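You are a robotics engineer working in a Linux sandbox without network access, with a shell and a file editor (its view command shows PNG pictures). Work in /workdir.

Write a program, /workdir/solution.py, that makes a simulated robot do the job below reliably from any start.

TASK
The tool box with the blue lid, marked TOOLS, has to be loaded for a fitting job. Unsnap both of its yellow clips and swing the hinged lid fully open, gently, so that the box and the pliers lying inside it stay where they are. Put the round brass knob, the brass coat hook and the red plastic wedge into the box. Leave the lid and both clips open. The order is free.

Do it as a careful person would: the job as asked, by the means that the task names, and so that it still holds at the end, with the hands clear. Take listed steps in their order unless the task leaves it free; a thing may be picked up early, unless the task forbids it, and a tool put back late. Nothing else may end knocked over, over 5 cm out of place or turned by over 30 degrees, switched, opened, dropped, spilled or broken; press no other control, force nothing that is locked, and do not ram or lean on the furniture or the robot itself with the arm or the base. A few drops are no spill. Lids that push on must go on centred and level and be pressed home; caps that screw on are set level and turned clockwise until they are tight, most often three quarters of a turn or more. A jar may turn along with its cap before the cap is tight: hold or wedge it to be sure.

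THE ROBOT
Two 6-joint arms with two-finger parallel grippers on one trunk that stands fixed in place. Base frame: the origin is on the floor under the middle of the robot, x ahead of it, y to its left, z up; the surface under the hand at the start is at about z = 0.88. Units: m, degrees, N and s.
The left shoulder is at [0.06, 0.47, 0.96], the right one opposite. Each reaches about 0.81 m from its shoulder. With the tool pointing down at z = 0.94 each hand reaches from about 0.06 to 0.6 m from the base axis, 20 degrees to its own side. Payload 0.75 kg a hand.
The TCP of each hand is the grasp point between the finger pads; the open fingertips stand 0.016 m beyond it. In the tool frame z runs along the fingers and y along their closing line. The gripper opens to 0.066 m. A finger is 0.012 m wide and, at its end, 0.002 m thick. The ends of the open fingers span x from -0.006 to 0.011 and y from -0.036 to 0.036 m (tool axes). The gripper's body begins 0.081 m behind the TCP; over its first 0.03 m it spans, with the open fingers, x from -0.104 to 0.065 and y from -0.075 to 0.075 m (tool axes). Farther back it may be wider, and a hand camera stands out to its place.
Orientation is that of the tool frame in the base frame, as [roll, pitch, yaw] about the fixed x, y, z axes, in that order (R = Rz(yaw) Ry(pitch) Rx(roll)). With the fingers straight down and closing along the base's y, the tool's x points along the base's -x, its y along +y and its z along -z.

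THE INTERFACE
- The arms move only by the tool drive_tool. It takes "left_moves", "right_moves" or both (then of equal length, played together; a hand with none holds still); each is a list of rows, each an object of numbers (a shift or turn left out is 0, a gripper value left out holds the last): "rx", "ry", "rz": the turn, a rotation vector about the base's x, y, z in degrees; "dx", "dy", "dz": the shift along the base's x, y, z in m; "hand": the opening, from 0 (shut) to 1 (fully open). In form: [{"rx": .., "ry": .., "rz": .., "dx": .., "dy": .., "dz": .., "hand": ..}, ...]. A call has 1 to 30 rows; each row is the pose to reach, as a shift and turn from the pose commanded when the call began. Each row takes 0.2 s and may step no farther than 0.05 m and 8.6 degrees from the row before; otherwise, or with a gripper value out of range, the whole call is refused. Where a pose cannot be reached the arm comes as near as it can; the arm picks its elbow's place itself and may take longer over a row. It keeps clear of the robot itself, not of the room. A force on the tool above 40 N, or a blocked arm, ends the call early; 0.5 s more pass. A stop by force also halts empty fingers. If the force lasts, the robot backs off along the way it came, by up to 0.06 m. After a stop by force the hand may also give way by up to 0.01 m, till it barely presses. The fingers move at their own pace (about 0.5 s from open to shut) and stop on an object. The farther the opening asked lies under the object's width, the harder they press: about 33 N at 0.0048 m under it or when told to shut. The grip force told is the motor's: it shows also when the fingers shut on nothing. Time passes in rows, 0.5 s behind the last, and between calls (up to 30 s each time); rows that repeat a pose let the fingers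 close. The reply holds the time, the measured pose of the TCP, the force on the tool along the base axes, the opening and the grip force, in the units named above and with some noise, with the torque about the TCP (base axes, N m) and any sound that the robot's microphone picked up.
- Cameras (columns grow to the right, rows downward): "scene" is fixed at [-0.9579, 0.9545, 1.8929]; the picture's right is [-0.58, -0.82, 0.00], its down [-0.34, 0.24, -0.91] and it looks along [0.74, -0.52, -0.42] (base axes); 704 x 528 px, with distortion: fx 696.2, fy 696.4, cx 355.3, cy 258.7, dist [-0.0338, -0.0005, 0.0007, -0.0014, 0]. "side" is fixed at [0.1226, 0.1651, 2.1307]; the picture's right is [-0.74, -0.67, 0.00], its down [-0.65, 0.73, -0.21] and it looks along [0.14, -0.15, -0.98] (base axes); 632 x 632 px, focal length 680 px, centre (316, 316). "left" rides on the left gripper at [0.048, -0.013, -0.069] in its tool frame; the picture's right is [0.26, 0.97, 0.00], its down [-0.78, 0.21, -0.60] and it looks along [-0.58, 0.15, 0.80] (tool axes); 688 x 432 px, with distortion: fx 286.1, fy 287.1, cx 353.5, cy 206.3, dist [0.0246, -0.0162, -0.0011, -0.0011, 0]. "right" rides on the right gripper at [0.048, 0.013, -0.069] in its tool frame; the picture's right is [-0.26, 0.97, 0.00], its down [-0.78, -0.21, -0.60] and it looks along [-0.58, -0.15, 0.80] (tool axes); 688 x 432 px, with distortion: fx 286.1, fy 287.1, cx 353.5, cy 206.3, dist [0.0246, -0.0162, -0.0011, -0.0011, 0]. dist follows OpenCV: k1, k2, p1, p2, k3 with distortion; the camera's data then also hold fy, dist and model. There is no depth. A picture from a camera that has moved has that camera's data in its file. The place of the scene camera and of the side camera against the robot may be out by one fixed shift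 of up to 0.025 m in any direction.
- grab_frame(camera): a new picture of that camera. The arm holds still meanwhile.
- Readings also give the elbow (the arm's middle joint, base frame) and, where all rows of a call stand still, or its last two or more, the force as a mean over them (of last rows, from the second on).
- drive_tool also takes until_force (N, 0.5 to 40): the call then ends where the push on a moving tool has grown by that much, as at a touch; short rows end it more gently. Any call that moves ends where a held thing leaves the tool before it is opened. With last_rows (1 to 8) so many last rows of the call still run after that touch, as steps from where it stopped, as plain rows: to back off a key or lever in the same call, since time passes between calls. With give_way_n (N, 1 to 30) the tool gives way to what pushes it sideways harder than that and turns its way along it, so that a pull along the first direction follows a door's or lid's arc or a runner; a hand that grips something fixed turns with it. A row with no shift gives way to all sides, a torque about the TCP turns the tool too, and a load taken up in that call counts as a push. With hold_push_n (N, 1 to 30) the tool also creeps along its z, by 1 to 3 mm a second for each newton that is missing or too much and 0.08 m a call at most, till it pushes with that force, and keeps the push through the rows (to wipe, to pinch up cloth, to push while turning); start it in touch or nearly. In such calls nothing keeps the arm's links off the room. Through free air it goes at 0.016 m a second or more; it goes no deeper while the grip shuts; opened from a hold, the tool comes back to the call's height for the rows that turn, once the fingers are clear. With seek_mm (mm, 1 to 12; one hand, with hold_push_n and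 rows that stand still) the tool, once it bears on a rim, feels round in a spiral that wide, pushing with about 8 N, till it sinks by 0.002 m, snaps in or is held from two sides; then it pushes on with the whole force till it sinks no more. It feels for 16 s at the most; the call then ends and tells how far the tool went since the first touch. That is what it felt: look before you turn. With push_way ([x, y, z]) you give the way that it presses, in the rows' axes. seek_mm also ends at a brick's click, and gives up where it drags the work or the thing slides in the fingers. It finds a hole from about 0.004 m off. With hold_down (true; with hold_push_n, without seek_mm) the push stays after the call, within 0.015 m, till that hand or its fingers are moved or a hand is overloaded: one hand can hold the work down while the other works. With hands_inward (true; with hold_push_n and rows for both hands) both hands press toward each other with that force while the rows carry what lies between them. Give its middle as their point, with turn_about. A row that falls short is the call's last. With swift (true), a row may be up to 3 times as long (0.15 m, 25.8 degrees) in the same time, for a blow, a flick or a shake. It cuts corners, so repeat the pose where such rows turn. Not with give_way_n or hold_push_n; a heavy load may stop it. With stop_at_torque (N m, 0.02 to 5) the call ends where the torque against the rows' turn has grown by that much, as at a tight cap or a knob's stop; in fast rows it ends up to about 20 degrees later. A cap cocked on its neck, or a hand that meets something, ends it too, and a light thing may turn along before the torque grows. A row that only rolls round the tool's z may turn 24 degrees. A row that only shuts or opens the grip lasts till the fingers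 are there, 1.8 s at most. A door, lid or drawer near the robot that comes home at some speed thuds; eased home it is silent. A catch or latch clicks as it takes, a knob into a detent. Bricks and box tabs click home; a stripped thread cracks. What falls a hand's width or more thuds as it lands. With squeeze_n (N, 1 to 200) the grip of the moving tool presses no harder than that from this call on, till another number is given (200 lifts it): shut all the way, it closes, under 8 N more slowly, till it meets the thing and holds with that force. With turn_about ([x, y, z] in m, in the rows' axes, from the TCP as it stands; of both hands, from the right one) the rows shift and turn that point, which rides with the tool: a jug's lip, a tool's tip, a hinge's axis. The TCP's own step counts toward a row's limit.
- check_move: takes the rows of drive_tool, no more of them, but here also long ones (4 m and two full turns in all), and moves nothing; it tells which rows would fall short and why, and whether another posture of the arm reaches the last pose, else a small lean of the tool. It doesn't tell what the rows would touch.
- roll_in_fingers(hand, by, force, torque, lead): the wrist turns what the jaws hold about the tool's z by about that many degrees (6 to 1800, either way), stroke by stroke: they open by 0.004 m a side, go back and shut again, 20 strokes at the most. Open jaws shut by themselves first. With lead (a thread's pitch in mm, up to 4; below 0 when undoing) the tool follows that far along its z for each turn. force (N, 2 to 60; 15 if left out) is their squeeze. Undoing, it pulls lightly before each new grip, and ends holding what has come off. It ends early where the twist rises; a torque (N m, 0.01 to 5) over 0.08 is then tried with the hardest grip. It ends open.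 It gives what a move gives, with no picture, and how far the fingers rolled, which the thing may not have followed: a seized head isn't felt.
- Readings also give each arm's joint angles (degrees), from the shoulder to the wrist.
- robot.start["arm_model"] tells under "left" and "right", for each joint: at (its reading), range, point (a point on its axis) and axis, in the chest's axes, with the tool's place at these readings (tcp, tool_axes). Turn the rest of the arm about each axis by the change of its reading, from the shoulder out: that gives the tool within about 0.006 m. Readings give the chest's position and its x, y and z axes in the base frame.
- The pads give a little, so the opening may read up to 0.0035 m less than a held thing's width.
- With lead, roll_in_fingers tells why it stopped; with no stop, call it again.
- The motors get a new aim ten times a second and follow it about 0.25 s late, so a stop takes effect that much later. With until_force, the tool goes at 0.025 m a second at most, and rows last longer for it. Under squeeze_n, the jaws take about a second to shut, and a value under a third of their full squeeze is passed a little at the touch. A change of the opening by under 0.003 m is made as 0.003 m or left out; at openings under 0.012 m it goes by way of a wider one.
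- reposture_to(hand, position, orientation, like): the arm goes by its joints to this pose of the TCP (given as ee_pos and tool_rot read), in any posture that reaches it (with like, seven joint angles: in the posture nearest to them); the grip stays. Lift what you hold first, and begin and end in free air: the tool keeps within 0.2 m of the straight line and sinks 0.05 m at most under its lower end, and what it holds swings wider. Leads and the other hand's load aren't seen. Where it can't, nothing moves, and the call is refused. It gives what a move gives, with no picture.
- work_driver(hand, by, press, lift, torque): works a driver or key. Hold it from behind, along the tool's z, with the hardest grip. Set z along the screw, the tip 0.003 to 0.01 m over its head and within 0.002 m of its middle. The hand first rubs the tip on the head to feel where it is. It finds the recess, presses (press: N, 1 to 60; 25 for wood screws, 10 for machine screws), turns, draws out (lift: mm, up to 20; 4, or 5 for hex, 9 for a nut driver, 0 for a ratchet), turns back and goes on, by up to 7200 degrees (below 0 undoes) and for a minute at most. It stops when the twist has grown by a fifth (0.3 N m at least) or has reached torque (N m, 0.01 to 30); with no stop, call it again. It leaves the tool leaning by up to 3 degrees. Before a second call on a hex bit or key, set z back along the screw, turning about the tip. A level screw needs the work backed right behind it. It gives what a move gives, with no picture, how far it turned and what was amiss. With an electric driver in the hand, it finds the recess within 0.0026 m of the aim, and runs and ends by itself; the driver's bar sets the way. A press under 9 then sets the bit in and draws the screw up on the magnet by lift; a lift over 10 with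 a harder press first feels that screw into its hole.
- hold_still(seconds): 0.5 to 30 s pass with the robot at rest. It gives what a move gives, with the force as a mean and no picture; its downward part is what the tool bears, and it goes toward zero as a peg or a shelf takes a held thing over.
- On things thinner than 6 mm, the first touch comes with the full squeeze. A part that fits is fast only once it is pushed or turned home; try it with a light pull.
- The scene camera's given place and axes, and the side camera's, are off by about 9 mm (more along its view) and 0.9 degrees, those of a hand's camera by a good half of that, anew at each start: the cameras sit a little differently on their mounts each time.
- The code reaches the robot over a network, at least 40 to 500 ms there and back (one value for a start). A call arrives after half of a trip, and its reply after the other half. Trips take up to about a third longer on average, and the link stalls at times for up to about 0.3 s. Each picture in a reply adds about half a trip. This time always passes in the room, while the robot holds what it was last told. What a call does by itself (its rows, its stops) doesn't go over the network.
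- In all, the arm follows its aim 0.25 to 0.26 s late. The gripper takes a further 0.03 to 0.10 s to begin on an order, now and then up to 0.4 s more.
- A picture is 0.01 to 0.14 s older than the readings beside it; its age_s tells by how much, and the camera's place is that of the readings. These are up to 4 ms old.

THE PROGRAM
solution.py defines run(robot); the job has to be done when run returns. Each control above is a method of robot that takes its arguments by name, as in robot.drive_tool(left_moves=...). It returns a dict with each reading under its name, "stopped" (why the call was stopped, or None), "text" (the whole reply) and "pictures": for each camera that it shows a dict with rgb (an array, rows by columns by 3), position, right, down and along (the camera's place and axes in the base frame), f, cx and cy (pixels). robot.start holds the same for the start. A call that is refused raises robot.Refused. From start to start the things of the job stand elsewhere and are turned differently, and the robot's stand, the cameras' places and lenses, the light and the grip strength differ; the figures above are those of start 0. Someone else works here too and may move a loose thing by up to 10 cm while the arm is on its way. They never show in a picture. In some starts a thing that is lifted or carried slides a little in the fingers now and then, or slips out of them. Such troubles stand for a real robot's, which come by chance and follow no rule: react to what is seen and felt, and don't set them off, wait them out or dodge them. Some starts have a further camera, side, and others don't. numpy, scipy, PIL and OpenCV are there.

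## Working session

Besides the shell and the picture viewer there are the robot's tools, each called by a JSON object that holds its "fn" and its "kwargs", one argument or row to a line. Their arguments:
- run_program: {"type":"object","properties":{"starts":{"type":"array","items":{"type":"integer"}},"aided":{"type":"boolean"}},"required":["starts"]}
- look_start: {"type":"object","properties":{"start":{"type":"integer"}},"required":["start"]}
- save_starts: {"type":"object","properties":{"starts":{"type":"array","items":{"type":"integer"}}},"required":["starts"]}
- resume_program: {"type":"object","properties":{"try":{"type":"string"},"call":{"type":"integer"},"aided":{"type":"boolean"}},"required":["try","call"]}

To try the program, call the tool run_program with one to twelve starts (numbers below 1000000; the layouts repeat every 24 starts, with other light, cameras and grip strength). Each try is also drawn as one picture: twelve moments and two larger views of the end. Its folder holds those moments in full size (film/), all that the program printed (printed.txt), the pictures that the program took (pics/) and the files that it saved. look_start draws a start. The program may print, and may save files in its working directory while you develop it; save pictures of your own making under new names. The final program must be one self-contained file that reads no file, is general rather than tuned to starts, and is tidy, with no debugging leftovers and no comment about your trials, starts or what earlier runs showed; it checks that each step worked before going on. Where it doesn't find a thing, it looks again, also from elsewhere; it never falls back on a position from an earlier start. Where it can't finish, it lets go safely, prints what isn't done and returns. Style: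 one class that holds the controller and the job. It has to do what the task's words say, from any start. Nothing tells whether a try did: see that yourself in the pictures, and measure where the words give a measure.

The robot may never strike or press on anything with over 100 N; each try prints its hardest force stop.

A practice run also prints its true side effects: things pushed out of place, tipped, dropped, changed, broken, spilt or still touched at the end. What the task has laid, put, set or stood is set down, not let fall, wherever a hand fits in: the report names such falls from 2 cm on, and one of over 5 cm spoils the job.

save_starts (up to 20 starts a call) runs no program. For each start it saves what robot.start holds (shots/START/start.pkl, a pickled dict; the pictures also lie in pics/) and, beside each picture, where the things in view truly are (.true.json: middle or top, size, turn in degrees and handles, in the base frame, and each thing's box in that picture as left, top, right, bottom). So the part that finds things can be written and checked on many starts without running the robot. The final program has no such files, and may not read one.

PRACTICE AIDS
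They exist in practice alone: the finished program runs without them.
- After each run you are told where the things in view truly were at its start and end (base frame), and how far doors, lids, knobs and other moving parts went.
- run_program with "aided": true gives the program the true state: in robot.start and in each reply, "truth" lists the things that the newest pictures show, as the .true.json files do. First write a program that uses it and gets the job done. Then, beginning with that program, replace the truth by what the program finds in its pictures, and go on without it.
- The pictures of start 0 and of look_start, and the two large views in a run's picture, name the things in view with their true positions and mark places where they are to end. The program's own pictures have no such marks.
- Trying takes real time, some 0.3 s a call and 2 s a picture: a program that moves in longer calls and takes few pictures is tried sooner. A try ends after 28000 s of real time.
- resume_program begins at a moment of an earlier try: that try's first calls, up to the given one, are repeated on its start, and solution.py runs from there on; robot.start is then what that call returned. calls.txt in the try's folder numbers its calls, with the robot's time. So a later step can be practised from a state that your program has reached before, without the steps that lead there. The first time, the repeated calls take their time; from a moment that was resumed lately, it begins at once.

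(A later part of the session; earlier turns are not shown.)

View /workdir/dev/m1.png

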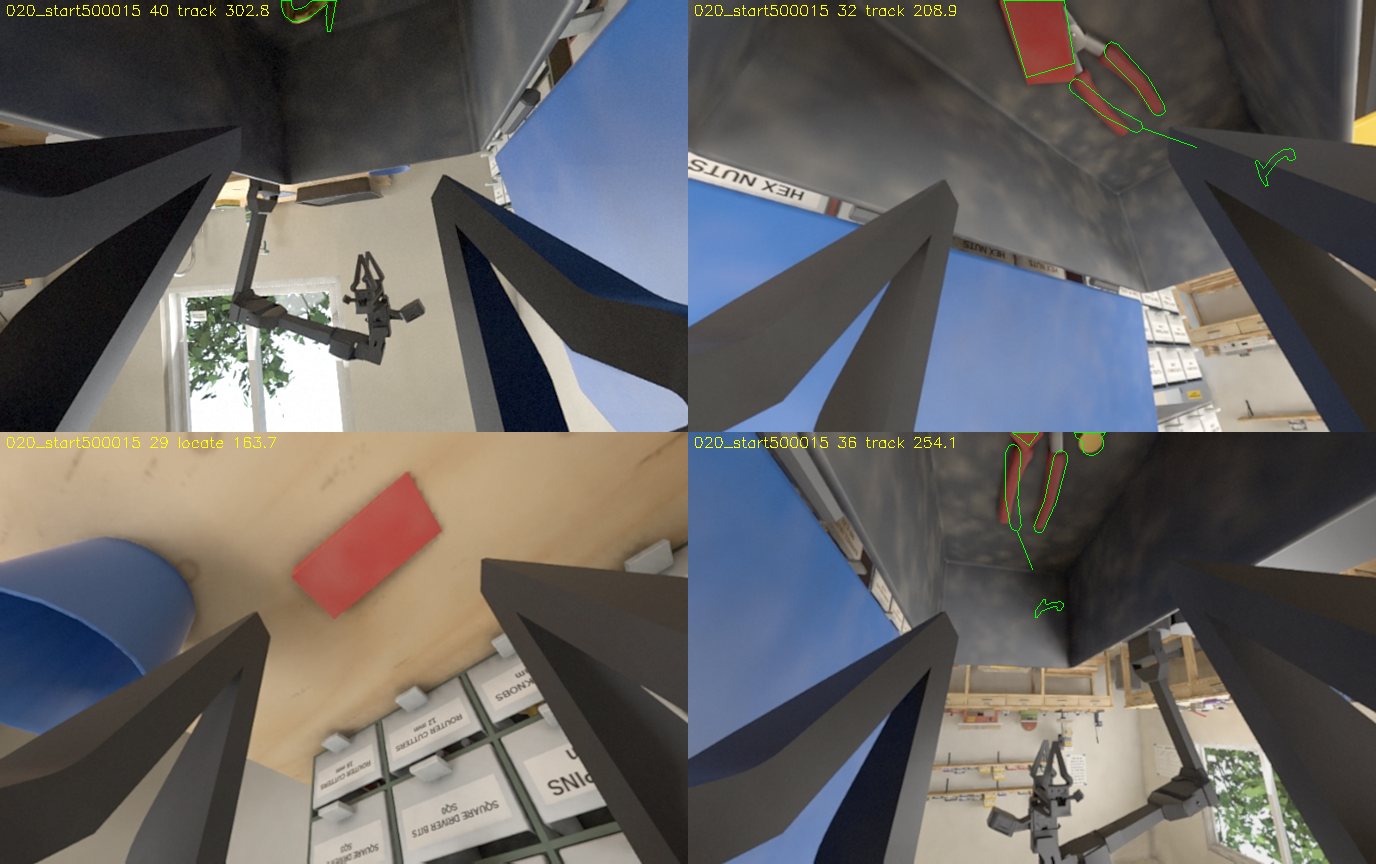

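```bash
cd /workdir; wc -l src/*.py; cat src/a_head.py src/a_things.py
```

```text
  110 src/a_head.py
   52 src/a_things.py
  247 src/b_arm.py
   96 src/c_cal.py
  246 src/d_see.py
  115 src/e_plan.py
  251 src/f_job.py
    4 src/g_run.py
 1121 total
"""Opens the tool box with the blue lid and sets the knob, the coat hook and the wedge into it.

Lengths are in metres and angles in radians, in the robot's base frame. The box's own frame has
its origin on the bench under its middle, x toward the hinge and y along the hinge.
"""
import contextlib
import itertools

import cv2
import numpy as np
from scipy.sparse.csgraph import dijkstra
from scipy.spatial.transform import Rotation

DEG = np.pi / 180
X, Y, Z = np.eye(3)
HANDS = ("left", "right")
# The bench's height, its depth from the front edge to the drawers' handles, and how far those stand out.
BENCH, BENCH_DEPTH, HANDLE_DEPTH = 0.88, 0.325, 0.024
LOAD = ("wedge", "coat hook", "knob")
# The last stretch toward a thing, what each finger opens to let go of it, and the opening that lifts the lid.
APPROACH, RELEASE, LID_OPENING = 0.045, 0.006, 0.03
# A plan's price is counted as handy up to the first of these, and rules it out from the second on.
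HANDY, BARRED = 2.5, 100.0

# The arms. A posture is six joint angles, counted the same way round on both arms.
UPPER_ARM = np.array([0.06, 0.0, 0.3])
FOREARM, WRIST_TO_TCP, TIP, FULL_OPENING = 0.3, 0.1997, 0.016, 0.066
WRIST_TO_TOOL, DOWN = np.array([Z, Y, -X]), np.array([-X, Y, -Z])
LOWEST = np.array([-170, -98, 16, -165, 14, -168]) * DEG
HIGHEST = np.array([170, 66, 160, 165, 120, 168]) * DEG
MIRROR = {"left": np.ones(6), "right": np.array([-1, 1, 1, -1, 1, -1])}
REST = np.array([0, -19, 91, 0, 109, 0]) * DEG
SURVEY = np.array([
    [90, -60, 130, -75, 90, -90], [40, -25, 85, -60, 110, -95], [10, -15, 65, -60, 110, -60],
    [-25, -20, 105, -70, 35, -75], [-55, -20, 105, 5, 30, -65], [-65, 0, 85, 55, 80, -95],
    [-60, 0, 50, 15, 95, -60], [-55, -30, 100, 30, 90, 10], [-85, -10, 100, 85, 90, 90]]) * DEG
# What a joint trails its order by: against the way that it turns, and by the arm's weight.
FRICTION = np.array([0.2, 0.65, 0.4, 0.25, 0.05, 0.1]) * DEG
SAG, SAG_BY_REACH = np.array([0, 0, -0.3, 0, 0, 0]) * DEG, np.array([0, -1.6, 0, 0, 0, 0]) * DEG
# Likely size of an arm's errors: six joint zeros, then the shift and turn of its camera's mount.
ERROR_SPREAD = np.r_[np.array([0.6, 0.6, 0.6, 2.5, 2.5, 2.5]) * DEG, [0.006] * 3, [0.6 * DEG] * 3]
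# The gripper as spheres (x, y, z, radius) in the tool frame; a finger's y counts from its pad.
FINGER = np.array([[x, 0.001 + 0.22 * back, TIP - back, 0.001 + 0.22 * back]
                   for back in (0.001, 0.008, 0.016, 0.027, 0.04, 0.058, 0.078) for x in (-0.005, 0.007)])
PALM = np.array([[x, y, -0.096, 0.016] for x in (-0.01, 0.01) for y in np.linspace(-0.06, 0.06, 7)]
                + [[0.046, y, -0.078, 0.019] for y in (-0.014, 0.014)] + [[0.03, 0, -0.098, 0.022]]
                + [[-0.083, y, -0.106, 0.026] for y in (-0.008, 0.008)] + [[-0.05, 0, -0.112, 0.026]]
                + [[0, 0, z, 0.036] for z in (-0.125, -0.15, -0.175)])

# The tool box.
HALF_DEPTH, HALF_LENGTH, HEIGHT, WALL = 0.1, 0.1925, 0.16, 0.005
HINGE = np.array([0.104, 0.0, HEIGHT])
LID_RADIUS, LID_THICKNESS, LID_OPEN = 0.208, 0.016, 100 * DEG
TAB_RADIUS, TAB_STEP = 0.229, 0.009
CLIP_PIVOT, CLIP_OPEN, FIN_FRONT = np.array([-0.116, 0.12, 0.12]), 90 * DEG, -0.139


def unit(vector):
    return vector / np.linalg.norm(vector, axis=-1, keepdims=True)


def turn(axis, angle):
    """Rotation matrices about the x (0), y (1) or z (2) axis."""
    i, j = (axis + 1) % 3, (axis + 2) % 3
    matrix = np.zeros(np.shape(angle) + (3, 3))
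    matrix[..., axis, axis] = 1
    matrix[..., i, i] = matrix[..., j, j] = np.cos(angle)
    matrix[..., j, i], matrix[..., i, j] = np.sin(angle), -np.sin(angle)
    return matrix


def frame(z, x):
    """The axes with z as given and x as near as can be to the given one."""
    z = unit(z)
    y = unit(np.cross(z, x))
    return np.stack([np.cross(y, z), y, z], axis=-1)


def flip(matrix):
    return np.swapaxes(matrix, -1, -2)


def apply(matrix, vector):
    return (matrix @ np.asarray(vector)[..., None])[..., 0]


def grid(*ranges):
    return np.array(list(itertools.product(*ranges)), float)


def block(low, high, origin=np.zeros(3), axes=np.eye(3)):
    """A cuboid (middle, axes, half sizes) from two corners given in some frame."""
    low, high = np.array(low, float), np.array(high, float)
    return origin + axes @ (low + high) / 2, axes, abs(high - low) / 2


def distance_to(blocks, points):
    """The signed distance from each point to the nearest of the cuboids."""
    nearest = np.full(points.shape[:-1], np.inf)
    for middle, axes, half in blocks:
        x, y, z = np.moveaxis(abs((points - middle) @ axes) - half, -1, 0)
        outside = np.sqrt(np.maximum(x, 0) ** 2 + np.maximum(y, 0) ** 2 + np.maximum(z, 0) ** 2)
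        nearest = np.minimum(nearest, outside + np.minimum(np.maximum(np.maximum(x, y), z), 0))
    return nearest


def price(*concerns):
    """Concerns run from 0 (none) to 1 (the most allowed); any beyond that makes the price exceed BARRED."""
    concerns = np.maximum(np.broadcast_arrays(*concerns), 0)
    return (concerns ** 2).sum(0) + BARRED * (concerns.max(0) > 1)


def corners(cuboid, margin=0.0):
    middle, axes, half = cuboid
    return middle + grid(*[(-1, 1)] * 3) * (half + margin) @ axes.T


def lathe(*profile):
    """The convex parts of a round body, from (radius, height) along its axis."""
    rings = [turn(2, np.arange(12) * 30 * DEG) @ [radius, 0, height] for radius, height in profile]
    return [np.vstack(pair) for pair in zip(rings, rings[1:])]


def bent_rod(radius, *bends):
    ball = radius * unit(np.delete(grid(*[(-1, 0, 1)] * 3), 13, axis=0))
    return [np.vstack([a + ball, b + ball]) for a, b in zip(bends, bends[1:])]


def resting(parts, axis=0, degrees=0):
    """The parts turned over and set on the ground."""
    parts = [part @ turn(axis, degrees * DEG).T for part in parts]
    return [part - Z * np.vstack(parts)[:, 2].min() for part in parts]


# Shapes are lists of convex parts.
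LID = [block([-0.204, -0.197, 0.003], [-0.007, 0.197, 0.015]), block([-0.228, -0.039, 0.01], [-0.204, 0.039, 0.015])]
CLIP = [block([-0.004, -0.006, -0.034], [0.005, 0.006, 0.056]), block([-0.02, -0.002, -0.03], [-0.003, 0.002, 0.023]),
        block([-0.003, -0.006, 0.05], [0.013, 0.006, 0.055])]
CUP = lathe((0.04, 0), (0.05, 0.08))
KNOB = lathe((0.0125, 0), (0.0145, 0.004), (0.005, 0.0135), (0.0045, 0.022), (0.0085, 0.025))
HOOK = [corners(block([-0.0265, -0.0255, 0], [0.0315, -0.0225, 0.016]))] + bent_rod(
    0.0045, (0.0075, -0.022, 0.007), (-0.018, -0.003, 0.005), (-0.023, 0.0085, 0.005),
    (-0.018, 0.0145, 0.0045), (0, 0.0155, 0.0045))
WEDGE = [np.array([[x, y, z] for y in (-0.021, 0.021)
                   for x, z in ((-0.045, 0), (-0.045, 0.015), (0.045, 0.002), (0.045, 0))])]
PLIERS = [np.array([[0.02, -0.015, 0], [0.093, 0.015, 0.016]])] + [part for side in (1, -1) for part in bent_rod(
    0.0065, (-0.08, side * 0.021, 0.0065), (-0.03, side * 0.0205, 0.0065), (0.012, side * 0.014, 0.0065))]
# Each thing's colour and the ways it can lie, each with its grasp, which closes along y: x, y and height of
# the contact, height of the fingertips, width, whether it is round seen from above, and its height there.
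THINGS = {
    "wedge": ("red", [(WEDGE, (-0.012, 0, 0.006, 0.0005, 0.042, False, 0.01)),
                      (resting(WEDGE, 0, 90), (-0.02, -0.006, 0.03, 0.02, 0.012, False, 0.042))]),
    "coat hook": ("brass", [(HOOK, (-0.008, -0.003, 0.006, 0.0, 0.045, False, 0.007)),
                            ([part * [1, -1, 1] for part in HOOK], (-0.008, 0.003, 0.006, 0.0, 0.045, False, 0.007)),
                            (resting(HOOK, 0, 94), (-0.012, -0.006, 0.04, 0.022, 0.009, False, 0.045))]),
    "knob": ("brass", [(KNOB, (0, 0, 0.024, 0.012, 0.018, True, 0.024)),
                       (resting(KNOB, 1, 106), (0.004, 0, 0.014, 0.003, 0.03, False, 0.028)),
                       (resting(KNOB, 1, 180), (0, 0, 0.02, 0.008, 0.03, True, 0.024))]),
    "pliers": ("red", [(PLIERS, None)])}
# A colour passes tests on log(red / green) and log(blue / green) against white: weights, threshold, softness.
COLOURS = {"blue": [(-1, 1, 0.35, 0.15)], "red": [(1, 0.5, 0.45, 0.2)],
           "yellow": [(-1.4, -1, 0.45, 0.2), (1, 0, 0.0, 0.05)], "brass": [(-1.4, -1, 0.14, 0.07), (1, 0, -0.03, 0.05)]}
```

```bash
cd /workdir; cat src/d_see.py; cat dev/r3.py; cat dev/off.py; cat dev/rec2.py
```

```text
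    # ---------------------------------------------------------------- seeing

    def silhouette(self, view, parts):
        """The pixels that convex parts cover in a view."""
        if "place" not in view:
            view["place"], axes = self.camera(view)
            view["projection"] = axes @ view["lens"].T
        mask = np.zeros(view["rgb"].shape[:2], np.uint8)
        for part in parts:
            points = (part - view["place"]) @ view["projection"]
            ahead = points[:, 2] > 0.01
            if not ahead.all():
                front, back = points[ahead, None], points[~ahead]
                cut = front + (back - front) * (front[..., 2:] - 0.01) / (front - back)[..., 2:]
                points = np.vstack([points[ahead], cut.reshape(-1, 3)])
            if len(points):
                outline = cv2.convexHull((16 * points[:, :2] / points[:, 2:]).astype(np.int32))
                cv2.fillConvexPoly(mask, outline, 1, shift=4)
        return mask

    def fingers(self, view):
        tcp, axes = self.forward(view["hand"], view["motors"] + self.error[view["hand"]][:6])[:2]
        finger = np.vstack([grid((-0.009, 0.013), (-0.003, 0.005), (TIP + 0.003,)),
                            grid((-0.009, 0.022), (-0.003, 0.051), (-0.075,))]) + Y * view["opening"] / 2
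        return [tcp + finger * [1, side, 1] @ axes.T for side in (1, -1)]

    def drawer_fronts(self):
        return grid((self.wall + 0.02, 3), (-3, 3), (BENCH, 3))

    @staticmethod
    def chroma(view):
        red, green, blue = np.moveaxis(np.log(cv2.GaussianBlur(view["rgb"].astype(np.float32), (0, 0), 0.8) + 8), -1, 0)
        return np.dstack([red - green, blue - green])

    def balance(self, views):
        """Takes each camera's white from the labels of the drawers."""
        labels = grid((self.wall,), (-0.6, 0.4), (BENCH + 0.05, BENCH + 0.45))
        for hand in HANDS:
            samples = []
            for view in (view for view in views if view["hand"] == hand):
                dimmest = view["rgb"].min(2)
                shown = (self.silhouette(view, [labels]) > 0) & (view["rgb"].max(2) < 250)
                samples.append(self.chroma(view)[shown & (dimmest > 0.6 * np.percentile(dimmest, 99))])
            self.white[hand] = np.median(np.vstack(samples), axis=0)

    def evidence(self, views, colour, screens=()):
        """For each view, how each pixel speaks for (1) or against (-1) a colour; 0 where something hides it."""
        maps = []
        for view in views:
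            chroma = self.chroma(view) - self.white[view["hand"]]
            tests = [(chroma @ np.float32(weights) - threshold) / soft for *weights, threshold, soft in COLOURS[colour]]
            hidden = self.silhouette(view, [*screens, *self.fingers(view)])
            maps.append((view, np.clip(np.min(tests, axis=0), -1, 1) * (1 - hidden)))
        return maps

    def tally(self, maps, parts):
        """Over the parts' silhouettes: the sum of the evidence and the count of pixels that give any."""
        total = count = 0.0
        for view, evidence in maps:
            mask = self.silhouette(view, parts)
            left, top, width, height = cv2.boundingRect(mask)
            covered = evidence[top:top + height, left:left + width] * mask[top:top + height, left:left + width]
            total, count = total + covered.sum(), count + np.count_nonzero(covered)
        return total, count

    def agreement(self, maps, parts, least=60):
        """From -1 to 1: how well the pixels under the parts have their colour; near 0 if too few show."""
        total, count = self.tally(maps, parts)
        return total / max(count, least)

    @staticmethod
    def peaks(maps, height, size, count):
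        """The places on a level where the views agree best on a patch of about that size."""
        xs, ys = np.arange(0.15, 0.75, 0.004), np.arange(-1.0, 0.8, 0.004)
        points = np.dstack([*np.meshgrid(xs, ys, indexing="ij"), np.full((len(xs), len(ys)), height)])
        total, seen = np.zeros((2, len(xs), len(ys)), np.float32)
        for view, evidence in maps:
            pixels = ((points - view["place"]) @ view["projection"]).astype(np.float32)
            pixels = np.where(pixels[..., 2:] > 0.01, pixels[..., :2] / np.maximum(pixels[..., 2:], 0.01), -9)
            level = cv2.dilate(cv2.remap(evidence, pixels, None, cv2.INTER_LINEAR), np.ones((3, 3)))
            total, seen = total + level, seen + (level != 0)
        patches = cv2.GaussianBlur(np.maximum(total / (seen + 0.5), 0), (0, 0), size / 0.012)
        tops = np.argwhere((patches == cv2.dilate(patches, np.ones((11, 11)))) & (patches > 0.02))
        return [points[i, j, :2] for i, j in sorted(tops, key=lambda top: -patches[tuple(top)])[:count]]

    @staticmethod
    def climb(merit, start, steps, rounds=4):
        """A pattern search for the best values near the start."""
        best, value = np.array(start, float), merit(start)
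        for moves in (np.diag(steps) / 2 ** k for k in range(rounds)):
            for _ in range(8):
                before = value
                for move in (*moves, *-moves):
                    tried = merit(best + move)
                    if tried > value:
                        best, value = best + move, tried
                if value == before:
                    break
        return best, value

    def lid_parts(self, angle, box=None):
        origin, axes = self.lid_frame(angle, box)
        return [origin + corners(part) @ axes.T for part in LID]

    def clip_parts(self, side, angle, box=None):
        origin, axes = self.box_frame(box)
        return [origin + (CLIP_PIVOT * [1, side, 1] + corners(part) @ turn(0, side * angle)) @ axes.T for part in CLIP]

    def find_box(self, views, side=None):
        """Places the box by its lid and clips, and reads the clip on that side; tells whether the views agree."""
        blue, yellow = self.evidence(views, "blue"), self.evidence(views, "yellow")
        starts = [self.box] if side else [(*spot, 0) for spot in self.peaks(blue, BENCH + HEIGHT, 0.2, 2)]
        clips = dict(self.clips)

        def clip_parts(box):
            return [part for key in ([side] if side else clips) for part in self.clip_parts(key, clips[key], box)]

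        def merit(box):
            return self.tally(blue, self.lid_parts(self.lid, box))[0] + 2 * self.tally(yellow, clip_parts(box))[0]

        for box in starts:
            for _ in range(2):
                if side:
                    clips[side] = self.best_angle(yellow, lambda angle: self.clip_parts(side, angle, box))
                box = self.climb(merit, box, [0.016, 0.016, 4 * DEG], 6)[0]
            if (self.agreement(blue, self.lid_parts(self.lid, box)) > 0.6
                    and self.agreement(yellow, clip_parts(box), 600) > (0.3 if side else -0.3)):
                self.box, self.clips = box, clips
                self.sightings = [box] + [old for old in self.sightings if np.linalg.norm((old - box)[:2]) < 0.015]
                return True
        return False

    def best_angle(self, maps, parts):
        return max(np.arange(0, 105) * DEG, key=lambda angle: self.tally(maps, parts(angle))[0])

    def find_cups(self, views):
        self.cups = []
        for colour in ("blue", "yellow"):
            maps = self.evidence(views, colour, self.screens())
            for place in self.peaks(maps, BENCH + 0.05, 0.1, 2):
                place = self.climb(lambda at: self.tally(maps, [CUP[0] + [*at, BENCH]])[0], place, [0.016, 0.016])[0]
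                if self.agreement(maps, [CUP[0] + [*place, BENCH]], 1) > -0.3:
                    self.cups.append(place)
                    break

    def screens(self):
        """Whatever hides the bench or the floor of the box."""
        return ([self.drawer_fronts()] + [corners(cuboid, 0.004) for cuboid in self.box_blocks()]
                + [CUP[0] * 1.2 + [*place, BENCH - 0.006] for place in self.cups])

    def in_box(self, place):
        origin, axes = self.box_frame()
        x, y = (place[:2] - origin[:2]) @ axes[:2, :2]
        return abs(x) < HALF_DEPTH and abs(y) < HALF_LENGTH

    def thing_frame(self, place):
        return np.array([*place[:2], BENCH + WALL * self.in_box(place)]), turn(2, place[2])

    def thing_parts(self, name, rest, place):
        origin, axes = self.thing_frame(np.asarray(place))
        return [origin + part @ axes.T for part in THINGS[name][1][rest][0]]

    def thing_blocks(self, name):
        rest, place = self.found[name]
        return [block(part.min(0), part.max(0), *self.thing_frame(place)) for part in THINGS[name][1][rest][0]]

    def bulk(self, name):
        """Points along the upper and lower rim of the cuboid round a thing, in its own frame."""
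        points = np.vstack(THINGS[name][1][self.found[name][0]][0])
        shares = grid(np.linspace(0, 1, 7), np.linspace(0, 1, 4), (0, 1))
        return points.min(0) + shares[(shares[:, :2] % 1 == 0).any(1)] * np.ptp(points, axis=0)

    def fit_thing(self, maps, name, spot):
        """How much a thing can explain near a spot, with its way of lying and its place."""
        fits = []
        for rest, (parts, _) in enumerate(THINGS[name][1]):
            def merit(place):
                return self.tally(maps, self.thing_parts(name, rest, place))[0]

            middle = np.mean([part.mean(0) for part in parts], axis=0)
            rough = [self.climb(merit, (*(spot - (turn(2, yaw) @ middle)[:2]), yaw), [0.01, 0.01, 12 * DEG], 2)
                     for yaw in np.arange(0, 360, 24) * DEG]
            for end_for_end in (0, np.pi):
                start = max(rough, key=lambda fit: fit[1])[0] + [0, 0, end_for_end]
                place, value = self.climb(merit, start, [0.002, 0.002, 3 * DEG], 3)
                fits.append((value * (0.92 if rest else 1), name, rest, place))
        return max(fits, key=lambda fit: fit[0])

    def shows(self, maps, name, rest, place, share, agreement):
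        """Whether a view shows that share of a thing at a place, from near enough and with that agreement."""
        (view, evidence), parts = maps[0], self.thing_parts(name, rest, place)
        points = (np.vstack(parts) - view["place"]) @ view["projection"]
        pixels = points[:, :2] / np.maximum(points[:, 2:], 0.01)
        framed = ((pixels > 0) & (pixels < evidence.shape[::-1])).all(1).mean()
        total, count = self.tally(maps, parts)
        return (points[:, 2].max() < 0.42 and framed * count > share * self.silhouette(view, parts).sum()
                and total > (0.1 if self.in_box(place) else agreement) * count)

    def thing_evidence(self, views, name):
        others = [cuboid for other in self.found if other != name for cuboid in self.thing_blocks(other)]
        return self.evidence(views, THINGS[name][0], self.screens() + [corners(cuboid, 0.004) for cuboid in others])

    def recognise(self, view, name):
        """Notes what a view clearly shows of a thing's colour; returns the spots that it leaves unclear."""
        maps, unclear = self.thing_evidence([view], name), []
        for spot in self.peaks(maps, BENCH + 0.008, 0.04, 3):
            if name not in self.found:
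                fits = [self.fit_thing(maps, other, spot) for other in THINGS if THINGS[other][0] == THINGS[name][0]
                        and (other == name or other not in self.found or not self.in_box(self.found[other][1]))]
                _, best, rest, place = max(fits, key=lambda fit: fit[0])
                if self.shows(maps, best, rest, place, share=0.8, agreement=0.55):
                    self.found[best] = rest, place
                else:
                    unclear.append(spot)
        return unclear

    def track(self, hand, name):
        """Corrects a thing's place from a new view; tells whether it is still about where it was."""
        maps, (rest, before) = self.thing_evidence([self.view(hand)], name), self.found[name]
        steps = [0.003, 0.003, 0 if THINGS[name][1][rest][1][5] else 3 * DEG]
        place = self.climb(lambda at: self.tally(maps, self.thing_parts(name, rest, at))[0], before, steps)[0]
        if not self.shows(maps, name, rest, place, share=0.4, agreement=0.3):
            return False
        self.found[name] = rest, place
        return np.linalg.norm((place - before) * [1, 1, 0.06]) < 0.015

    def locate(self, name, spots=()):
        """Finds a thing: where it was last, at the given spots, or else anywhere on the bench or in the box."""
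        spots = [*([self.found.pop(name)[1][:2]] if name in self.found else []), *spots]
        wider = [*grid(self.wall - np.array([0.26, 0.09]), np.arange(-0.75, 0.6, 0.16)),
                 *(self.box[:2] + grid((0.02,), (-0.12, 0, 0.12)))]
        wider.sort(key=lambda spot: np.linalg.norm(spot - [*spots, self.box[:2]][0]))
        tried = []
        while spots or wider:
            spot, distance = (spots.pop(0), 0.1) if spots else (wider.pop(0), 0.22)
            if distance < 0.2:
                if sum(np.linalg.norm(spot - earlier) < 0.03 for earlier in tried) > 1 or len(tried) > 12:
                    continue
                tried.append(spot)
            view = self.look(np.r_[spot, BENCH + 0.012], -Z, distance)
            if view:
                spots += self.recognise(view, name)
            if name in self.found:
                return
        raise RuntimeError(f"the {name} was not found")
from p1 import *
# refit the wedge in all 'locate' views that show it: yaw error
for d in sorted(glob.glob('runs/01[578]_*'))[int(sys.argv[1])::2]:
    s,V=load(d); out=[]
    for i,v in enumerate(V[:-1]):
        w=V[i+1]
        if v['tag']=='locate' and 'wedge' not in v['found'] and 'wedge' in w['found']:
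            s.box=v['box']; s.lid=v['lid']; s.clips=v['clips']; s.cups=v['cups']; s.found=dict(v['found']); s.white=v['white']
            s.recognise(v,'wedge'); T=tp(v['truth'],'levelling wedge')
            if 'wedge' in s.found: out.append((round(df(w['found']['wedge'][1],T)[2]),round(df(s.found['wedge'][1],T)[2])))
    print(d[5:],out,flush=True)
import sys,pickle,glob,importlib.util,numpy as np,cv2
sys.path.insert(0,'/workdir/dev'); from mont import mont
np.set_printoptions(precision=4,suppress=True,linewidth=170)
src=''.join(open(f).read() for f in sorted(glob.glob('/workdir/src/*.py'))); exec(compile(src,'core','exec'))
class R: start=pickle.load(open('/workdir/shots/0/start.pkl','rb'))
def load(d):
    V=[]
    for f in sorted(glob.glob(d+'/view*.pkl')):
        v=pickle.load(open(f,'rb')); v['rgb']=cv2.imdecode(v.pop('png'),1); v['n']=len(V); V.append(v)
    s=ToolBoxJob(R); s.error=V[-1]['error']; s.wall=V[-1]['wall']
    return s,V
def pj(s,v,P):
    t,C=s.camera(v); Q=(np.array(P,float)-t)@C@v['lens'].T; return Q[...,:2]/Q[...,2:]
def rect(s,v,o,u,w,n,m):
    P=o+np.arange(n)[None,:,None]*u+np.arange(m)[:,None,None]*w
    return cv2.remap(v['rgb'],pj(s,v,P).astype('f'),None,cv2.INTER_CUBIC)


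import pickle,time,traceback
np.set_printoptions(precision=4, suppress=True, linewidth=200)
NM={'wedge':'levelling wedge','coat hook':'coat hook','knob':'cabinet knob','pliers':'pliers'}
class Dev(ToolBoxJob):
    def __init__(s,robot):
        ToolBoxJob.__init__(s,robot); s.nv=0; s.tags=['']; s.truth={}; s.note(robot.start); s.f=open('log.txt','w'); s.report=None; s.calls=0
    def log(s,*a): print('%6.1f'%s.state['time_s'],*a,file=s.f,flush=True)
    def note(s,r):
        for t in r.get('truth',[]):
            o=s.truth.get(t['name']); s.truth[t['name']]=t
            if o and hasattr(s,'f') and t['name'] in(*NM.values(),'tool box','parts cup','screw cup') and np.linalg.norm(np.subtract(o['centre'],t['centre']))>0.006: s.log('MOVED',t['name'],o['centre'],t['centre'],'tilt',t.get('tilt'))
    def shows(s,maps,name,rest,place,**k):
        t,c=s.tally(maps,s.thing_parts(name,rest,place)); s.report=name,rest,round(float(t/max(c,1)),2),int(c); return ToolBoxJob.shows(s,maps,name,rest,place,**k)
    def view(s,hand):
        rb=s.robot
        class P:
            def grab_frame(_,**k): r=rb.grab_frame(**k); s.note(r); return r
        s.robot=P()
        try: v=ToolBoxJob.view(s,hand)
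        finally: s.robot=rb
        d={k:x for k,x in v.items() if k in('hand','motors','lens','opening','mount','mount axes')}
        d.update(png=cv2.imencode('.png',v['rgb'])[1],tag=s.tags[-1],truth={k:t for k,t in s.truth.items() if 'drawer' not in k},error=s.error,wall=s.wall,box=s.box,lid=s.lid,clips=dict(s.clips),time=s.state['time_s'],cups=s.cups,found=dict(s.found),white=s.white)
        pickle.dump(d,open(f'view{s.nv:03d}.pkl','wb'))
        if s.nv>19: s.log('      view',s.nv,hand[0])
        s.nv+=1
        return v
    def drive(s,paths,opening=None,**o):
        try: ToolBoxJob.drive(s,paths,opening,**o)
        finally:
            extra=[x for x in s.state['text'].split('\n') if x and not x.startswith(('left','right','chest','time'))]
            for h in paths:
                if s.nv>19:
                    p=s.pose(h)[0]; w=s.forward(h,s.target[h]-s.trim[h])[0]
                    s.log('      mv',h[0],s.tags[-1],p,'err',((p-w)*1000).round(1),'F',s.state[h+'_force'],'w',s.width(h),'q',(s.posture(h)/DEG).round().astype(int).tolist(),extra or '')
    def state_line(s):
        out=[]; T=s.truth
        def df(a,n): t=T[n]; d=np.array(a)-[*t['centre'][:2],(t['yaw']+90*(n=='tool box'))*DEG]; return np.r_[d[:2]*1000,(d[2]/DEG+180)%360-180].round(0).astype(int).tolist()
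        if s.box is not None: out+=['box',s.box.round(3),df(s.box,'tool box') if 'tool box' in T else '']
        out+=['ang',[round(a/DEG) for a in(s.clips[1],s.clips[-1],s.lid)],[T['tool box '+n]['now'] for n in('left latch','right latch','lid') if 'tool box '+n in T]]
        for n,(r,p) in s.found.items(): out+=[n[:4],r,p[:2].round(3),df(p,NM[n]) if NM[n] in T else '']
        return ' '.join(map(str,out))
def wrap(name):
    f=getattr(ToolBoxJob,name)
    def g(s,*a,**k):
        s.tags.append(name); t=time.process_time(); lab=[x for x in a if isinstance(x,(str,int))]
        try: r=f(s,*a,**k)
        except Exception as e: s.log(name,lab,'RAISED',repr(e)); s.tags.pop(); raise
        s.tags.pop()
        if isinstance(r,dict) and 'price' in r:
            if 'hold' in r: s.log(name,lab,'price %.2f'%r['price'],r['hold']['hand'],'hold %.2f tilt %d w %.3f'%(r['hold']['price'],round(r['hold']['tilt']/DEG),r['hold']['width']),r['tcps'][0].round(3) if name=='landing' else r['end'],'%.1fs'%(time.process_time()-t))
        elif name in('track','recognise','find_box','calibrate'): s.log('  ',name,lab,r if name!='recognise' else len(r),str(s.report).replace('np.float32','').replace('np.float64',''),s.state_line() if name=='track' else '')
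        else: s.log(name,lab,r if isinstance(r,(bool,np.bool_)) else '',s.state_line())
        return r
    setattr(Dev,name,g)
for n in 'calibrate get_bearings find_box recognise track locate inspect_clip inspect_lid open_clip open_lid landing shifting take shift put_in let_go stow'.split(): wrap(n)
def run(robot):
    s=Dev(robot)
    try: s.run()
    except Exception: print(traceback.format_exc()[-700:])
    s.log('END',s.state_line())
```

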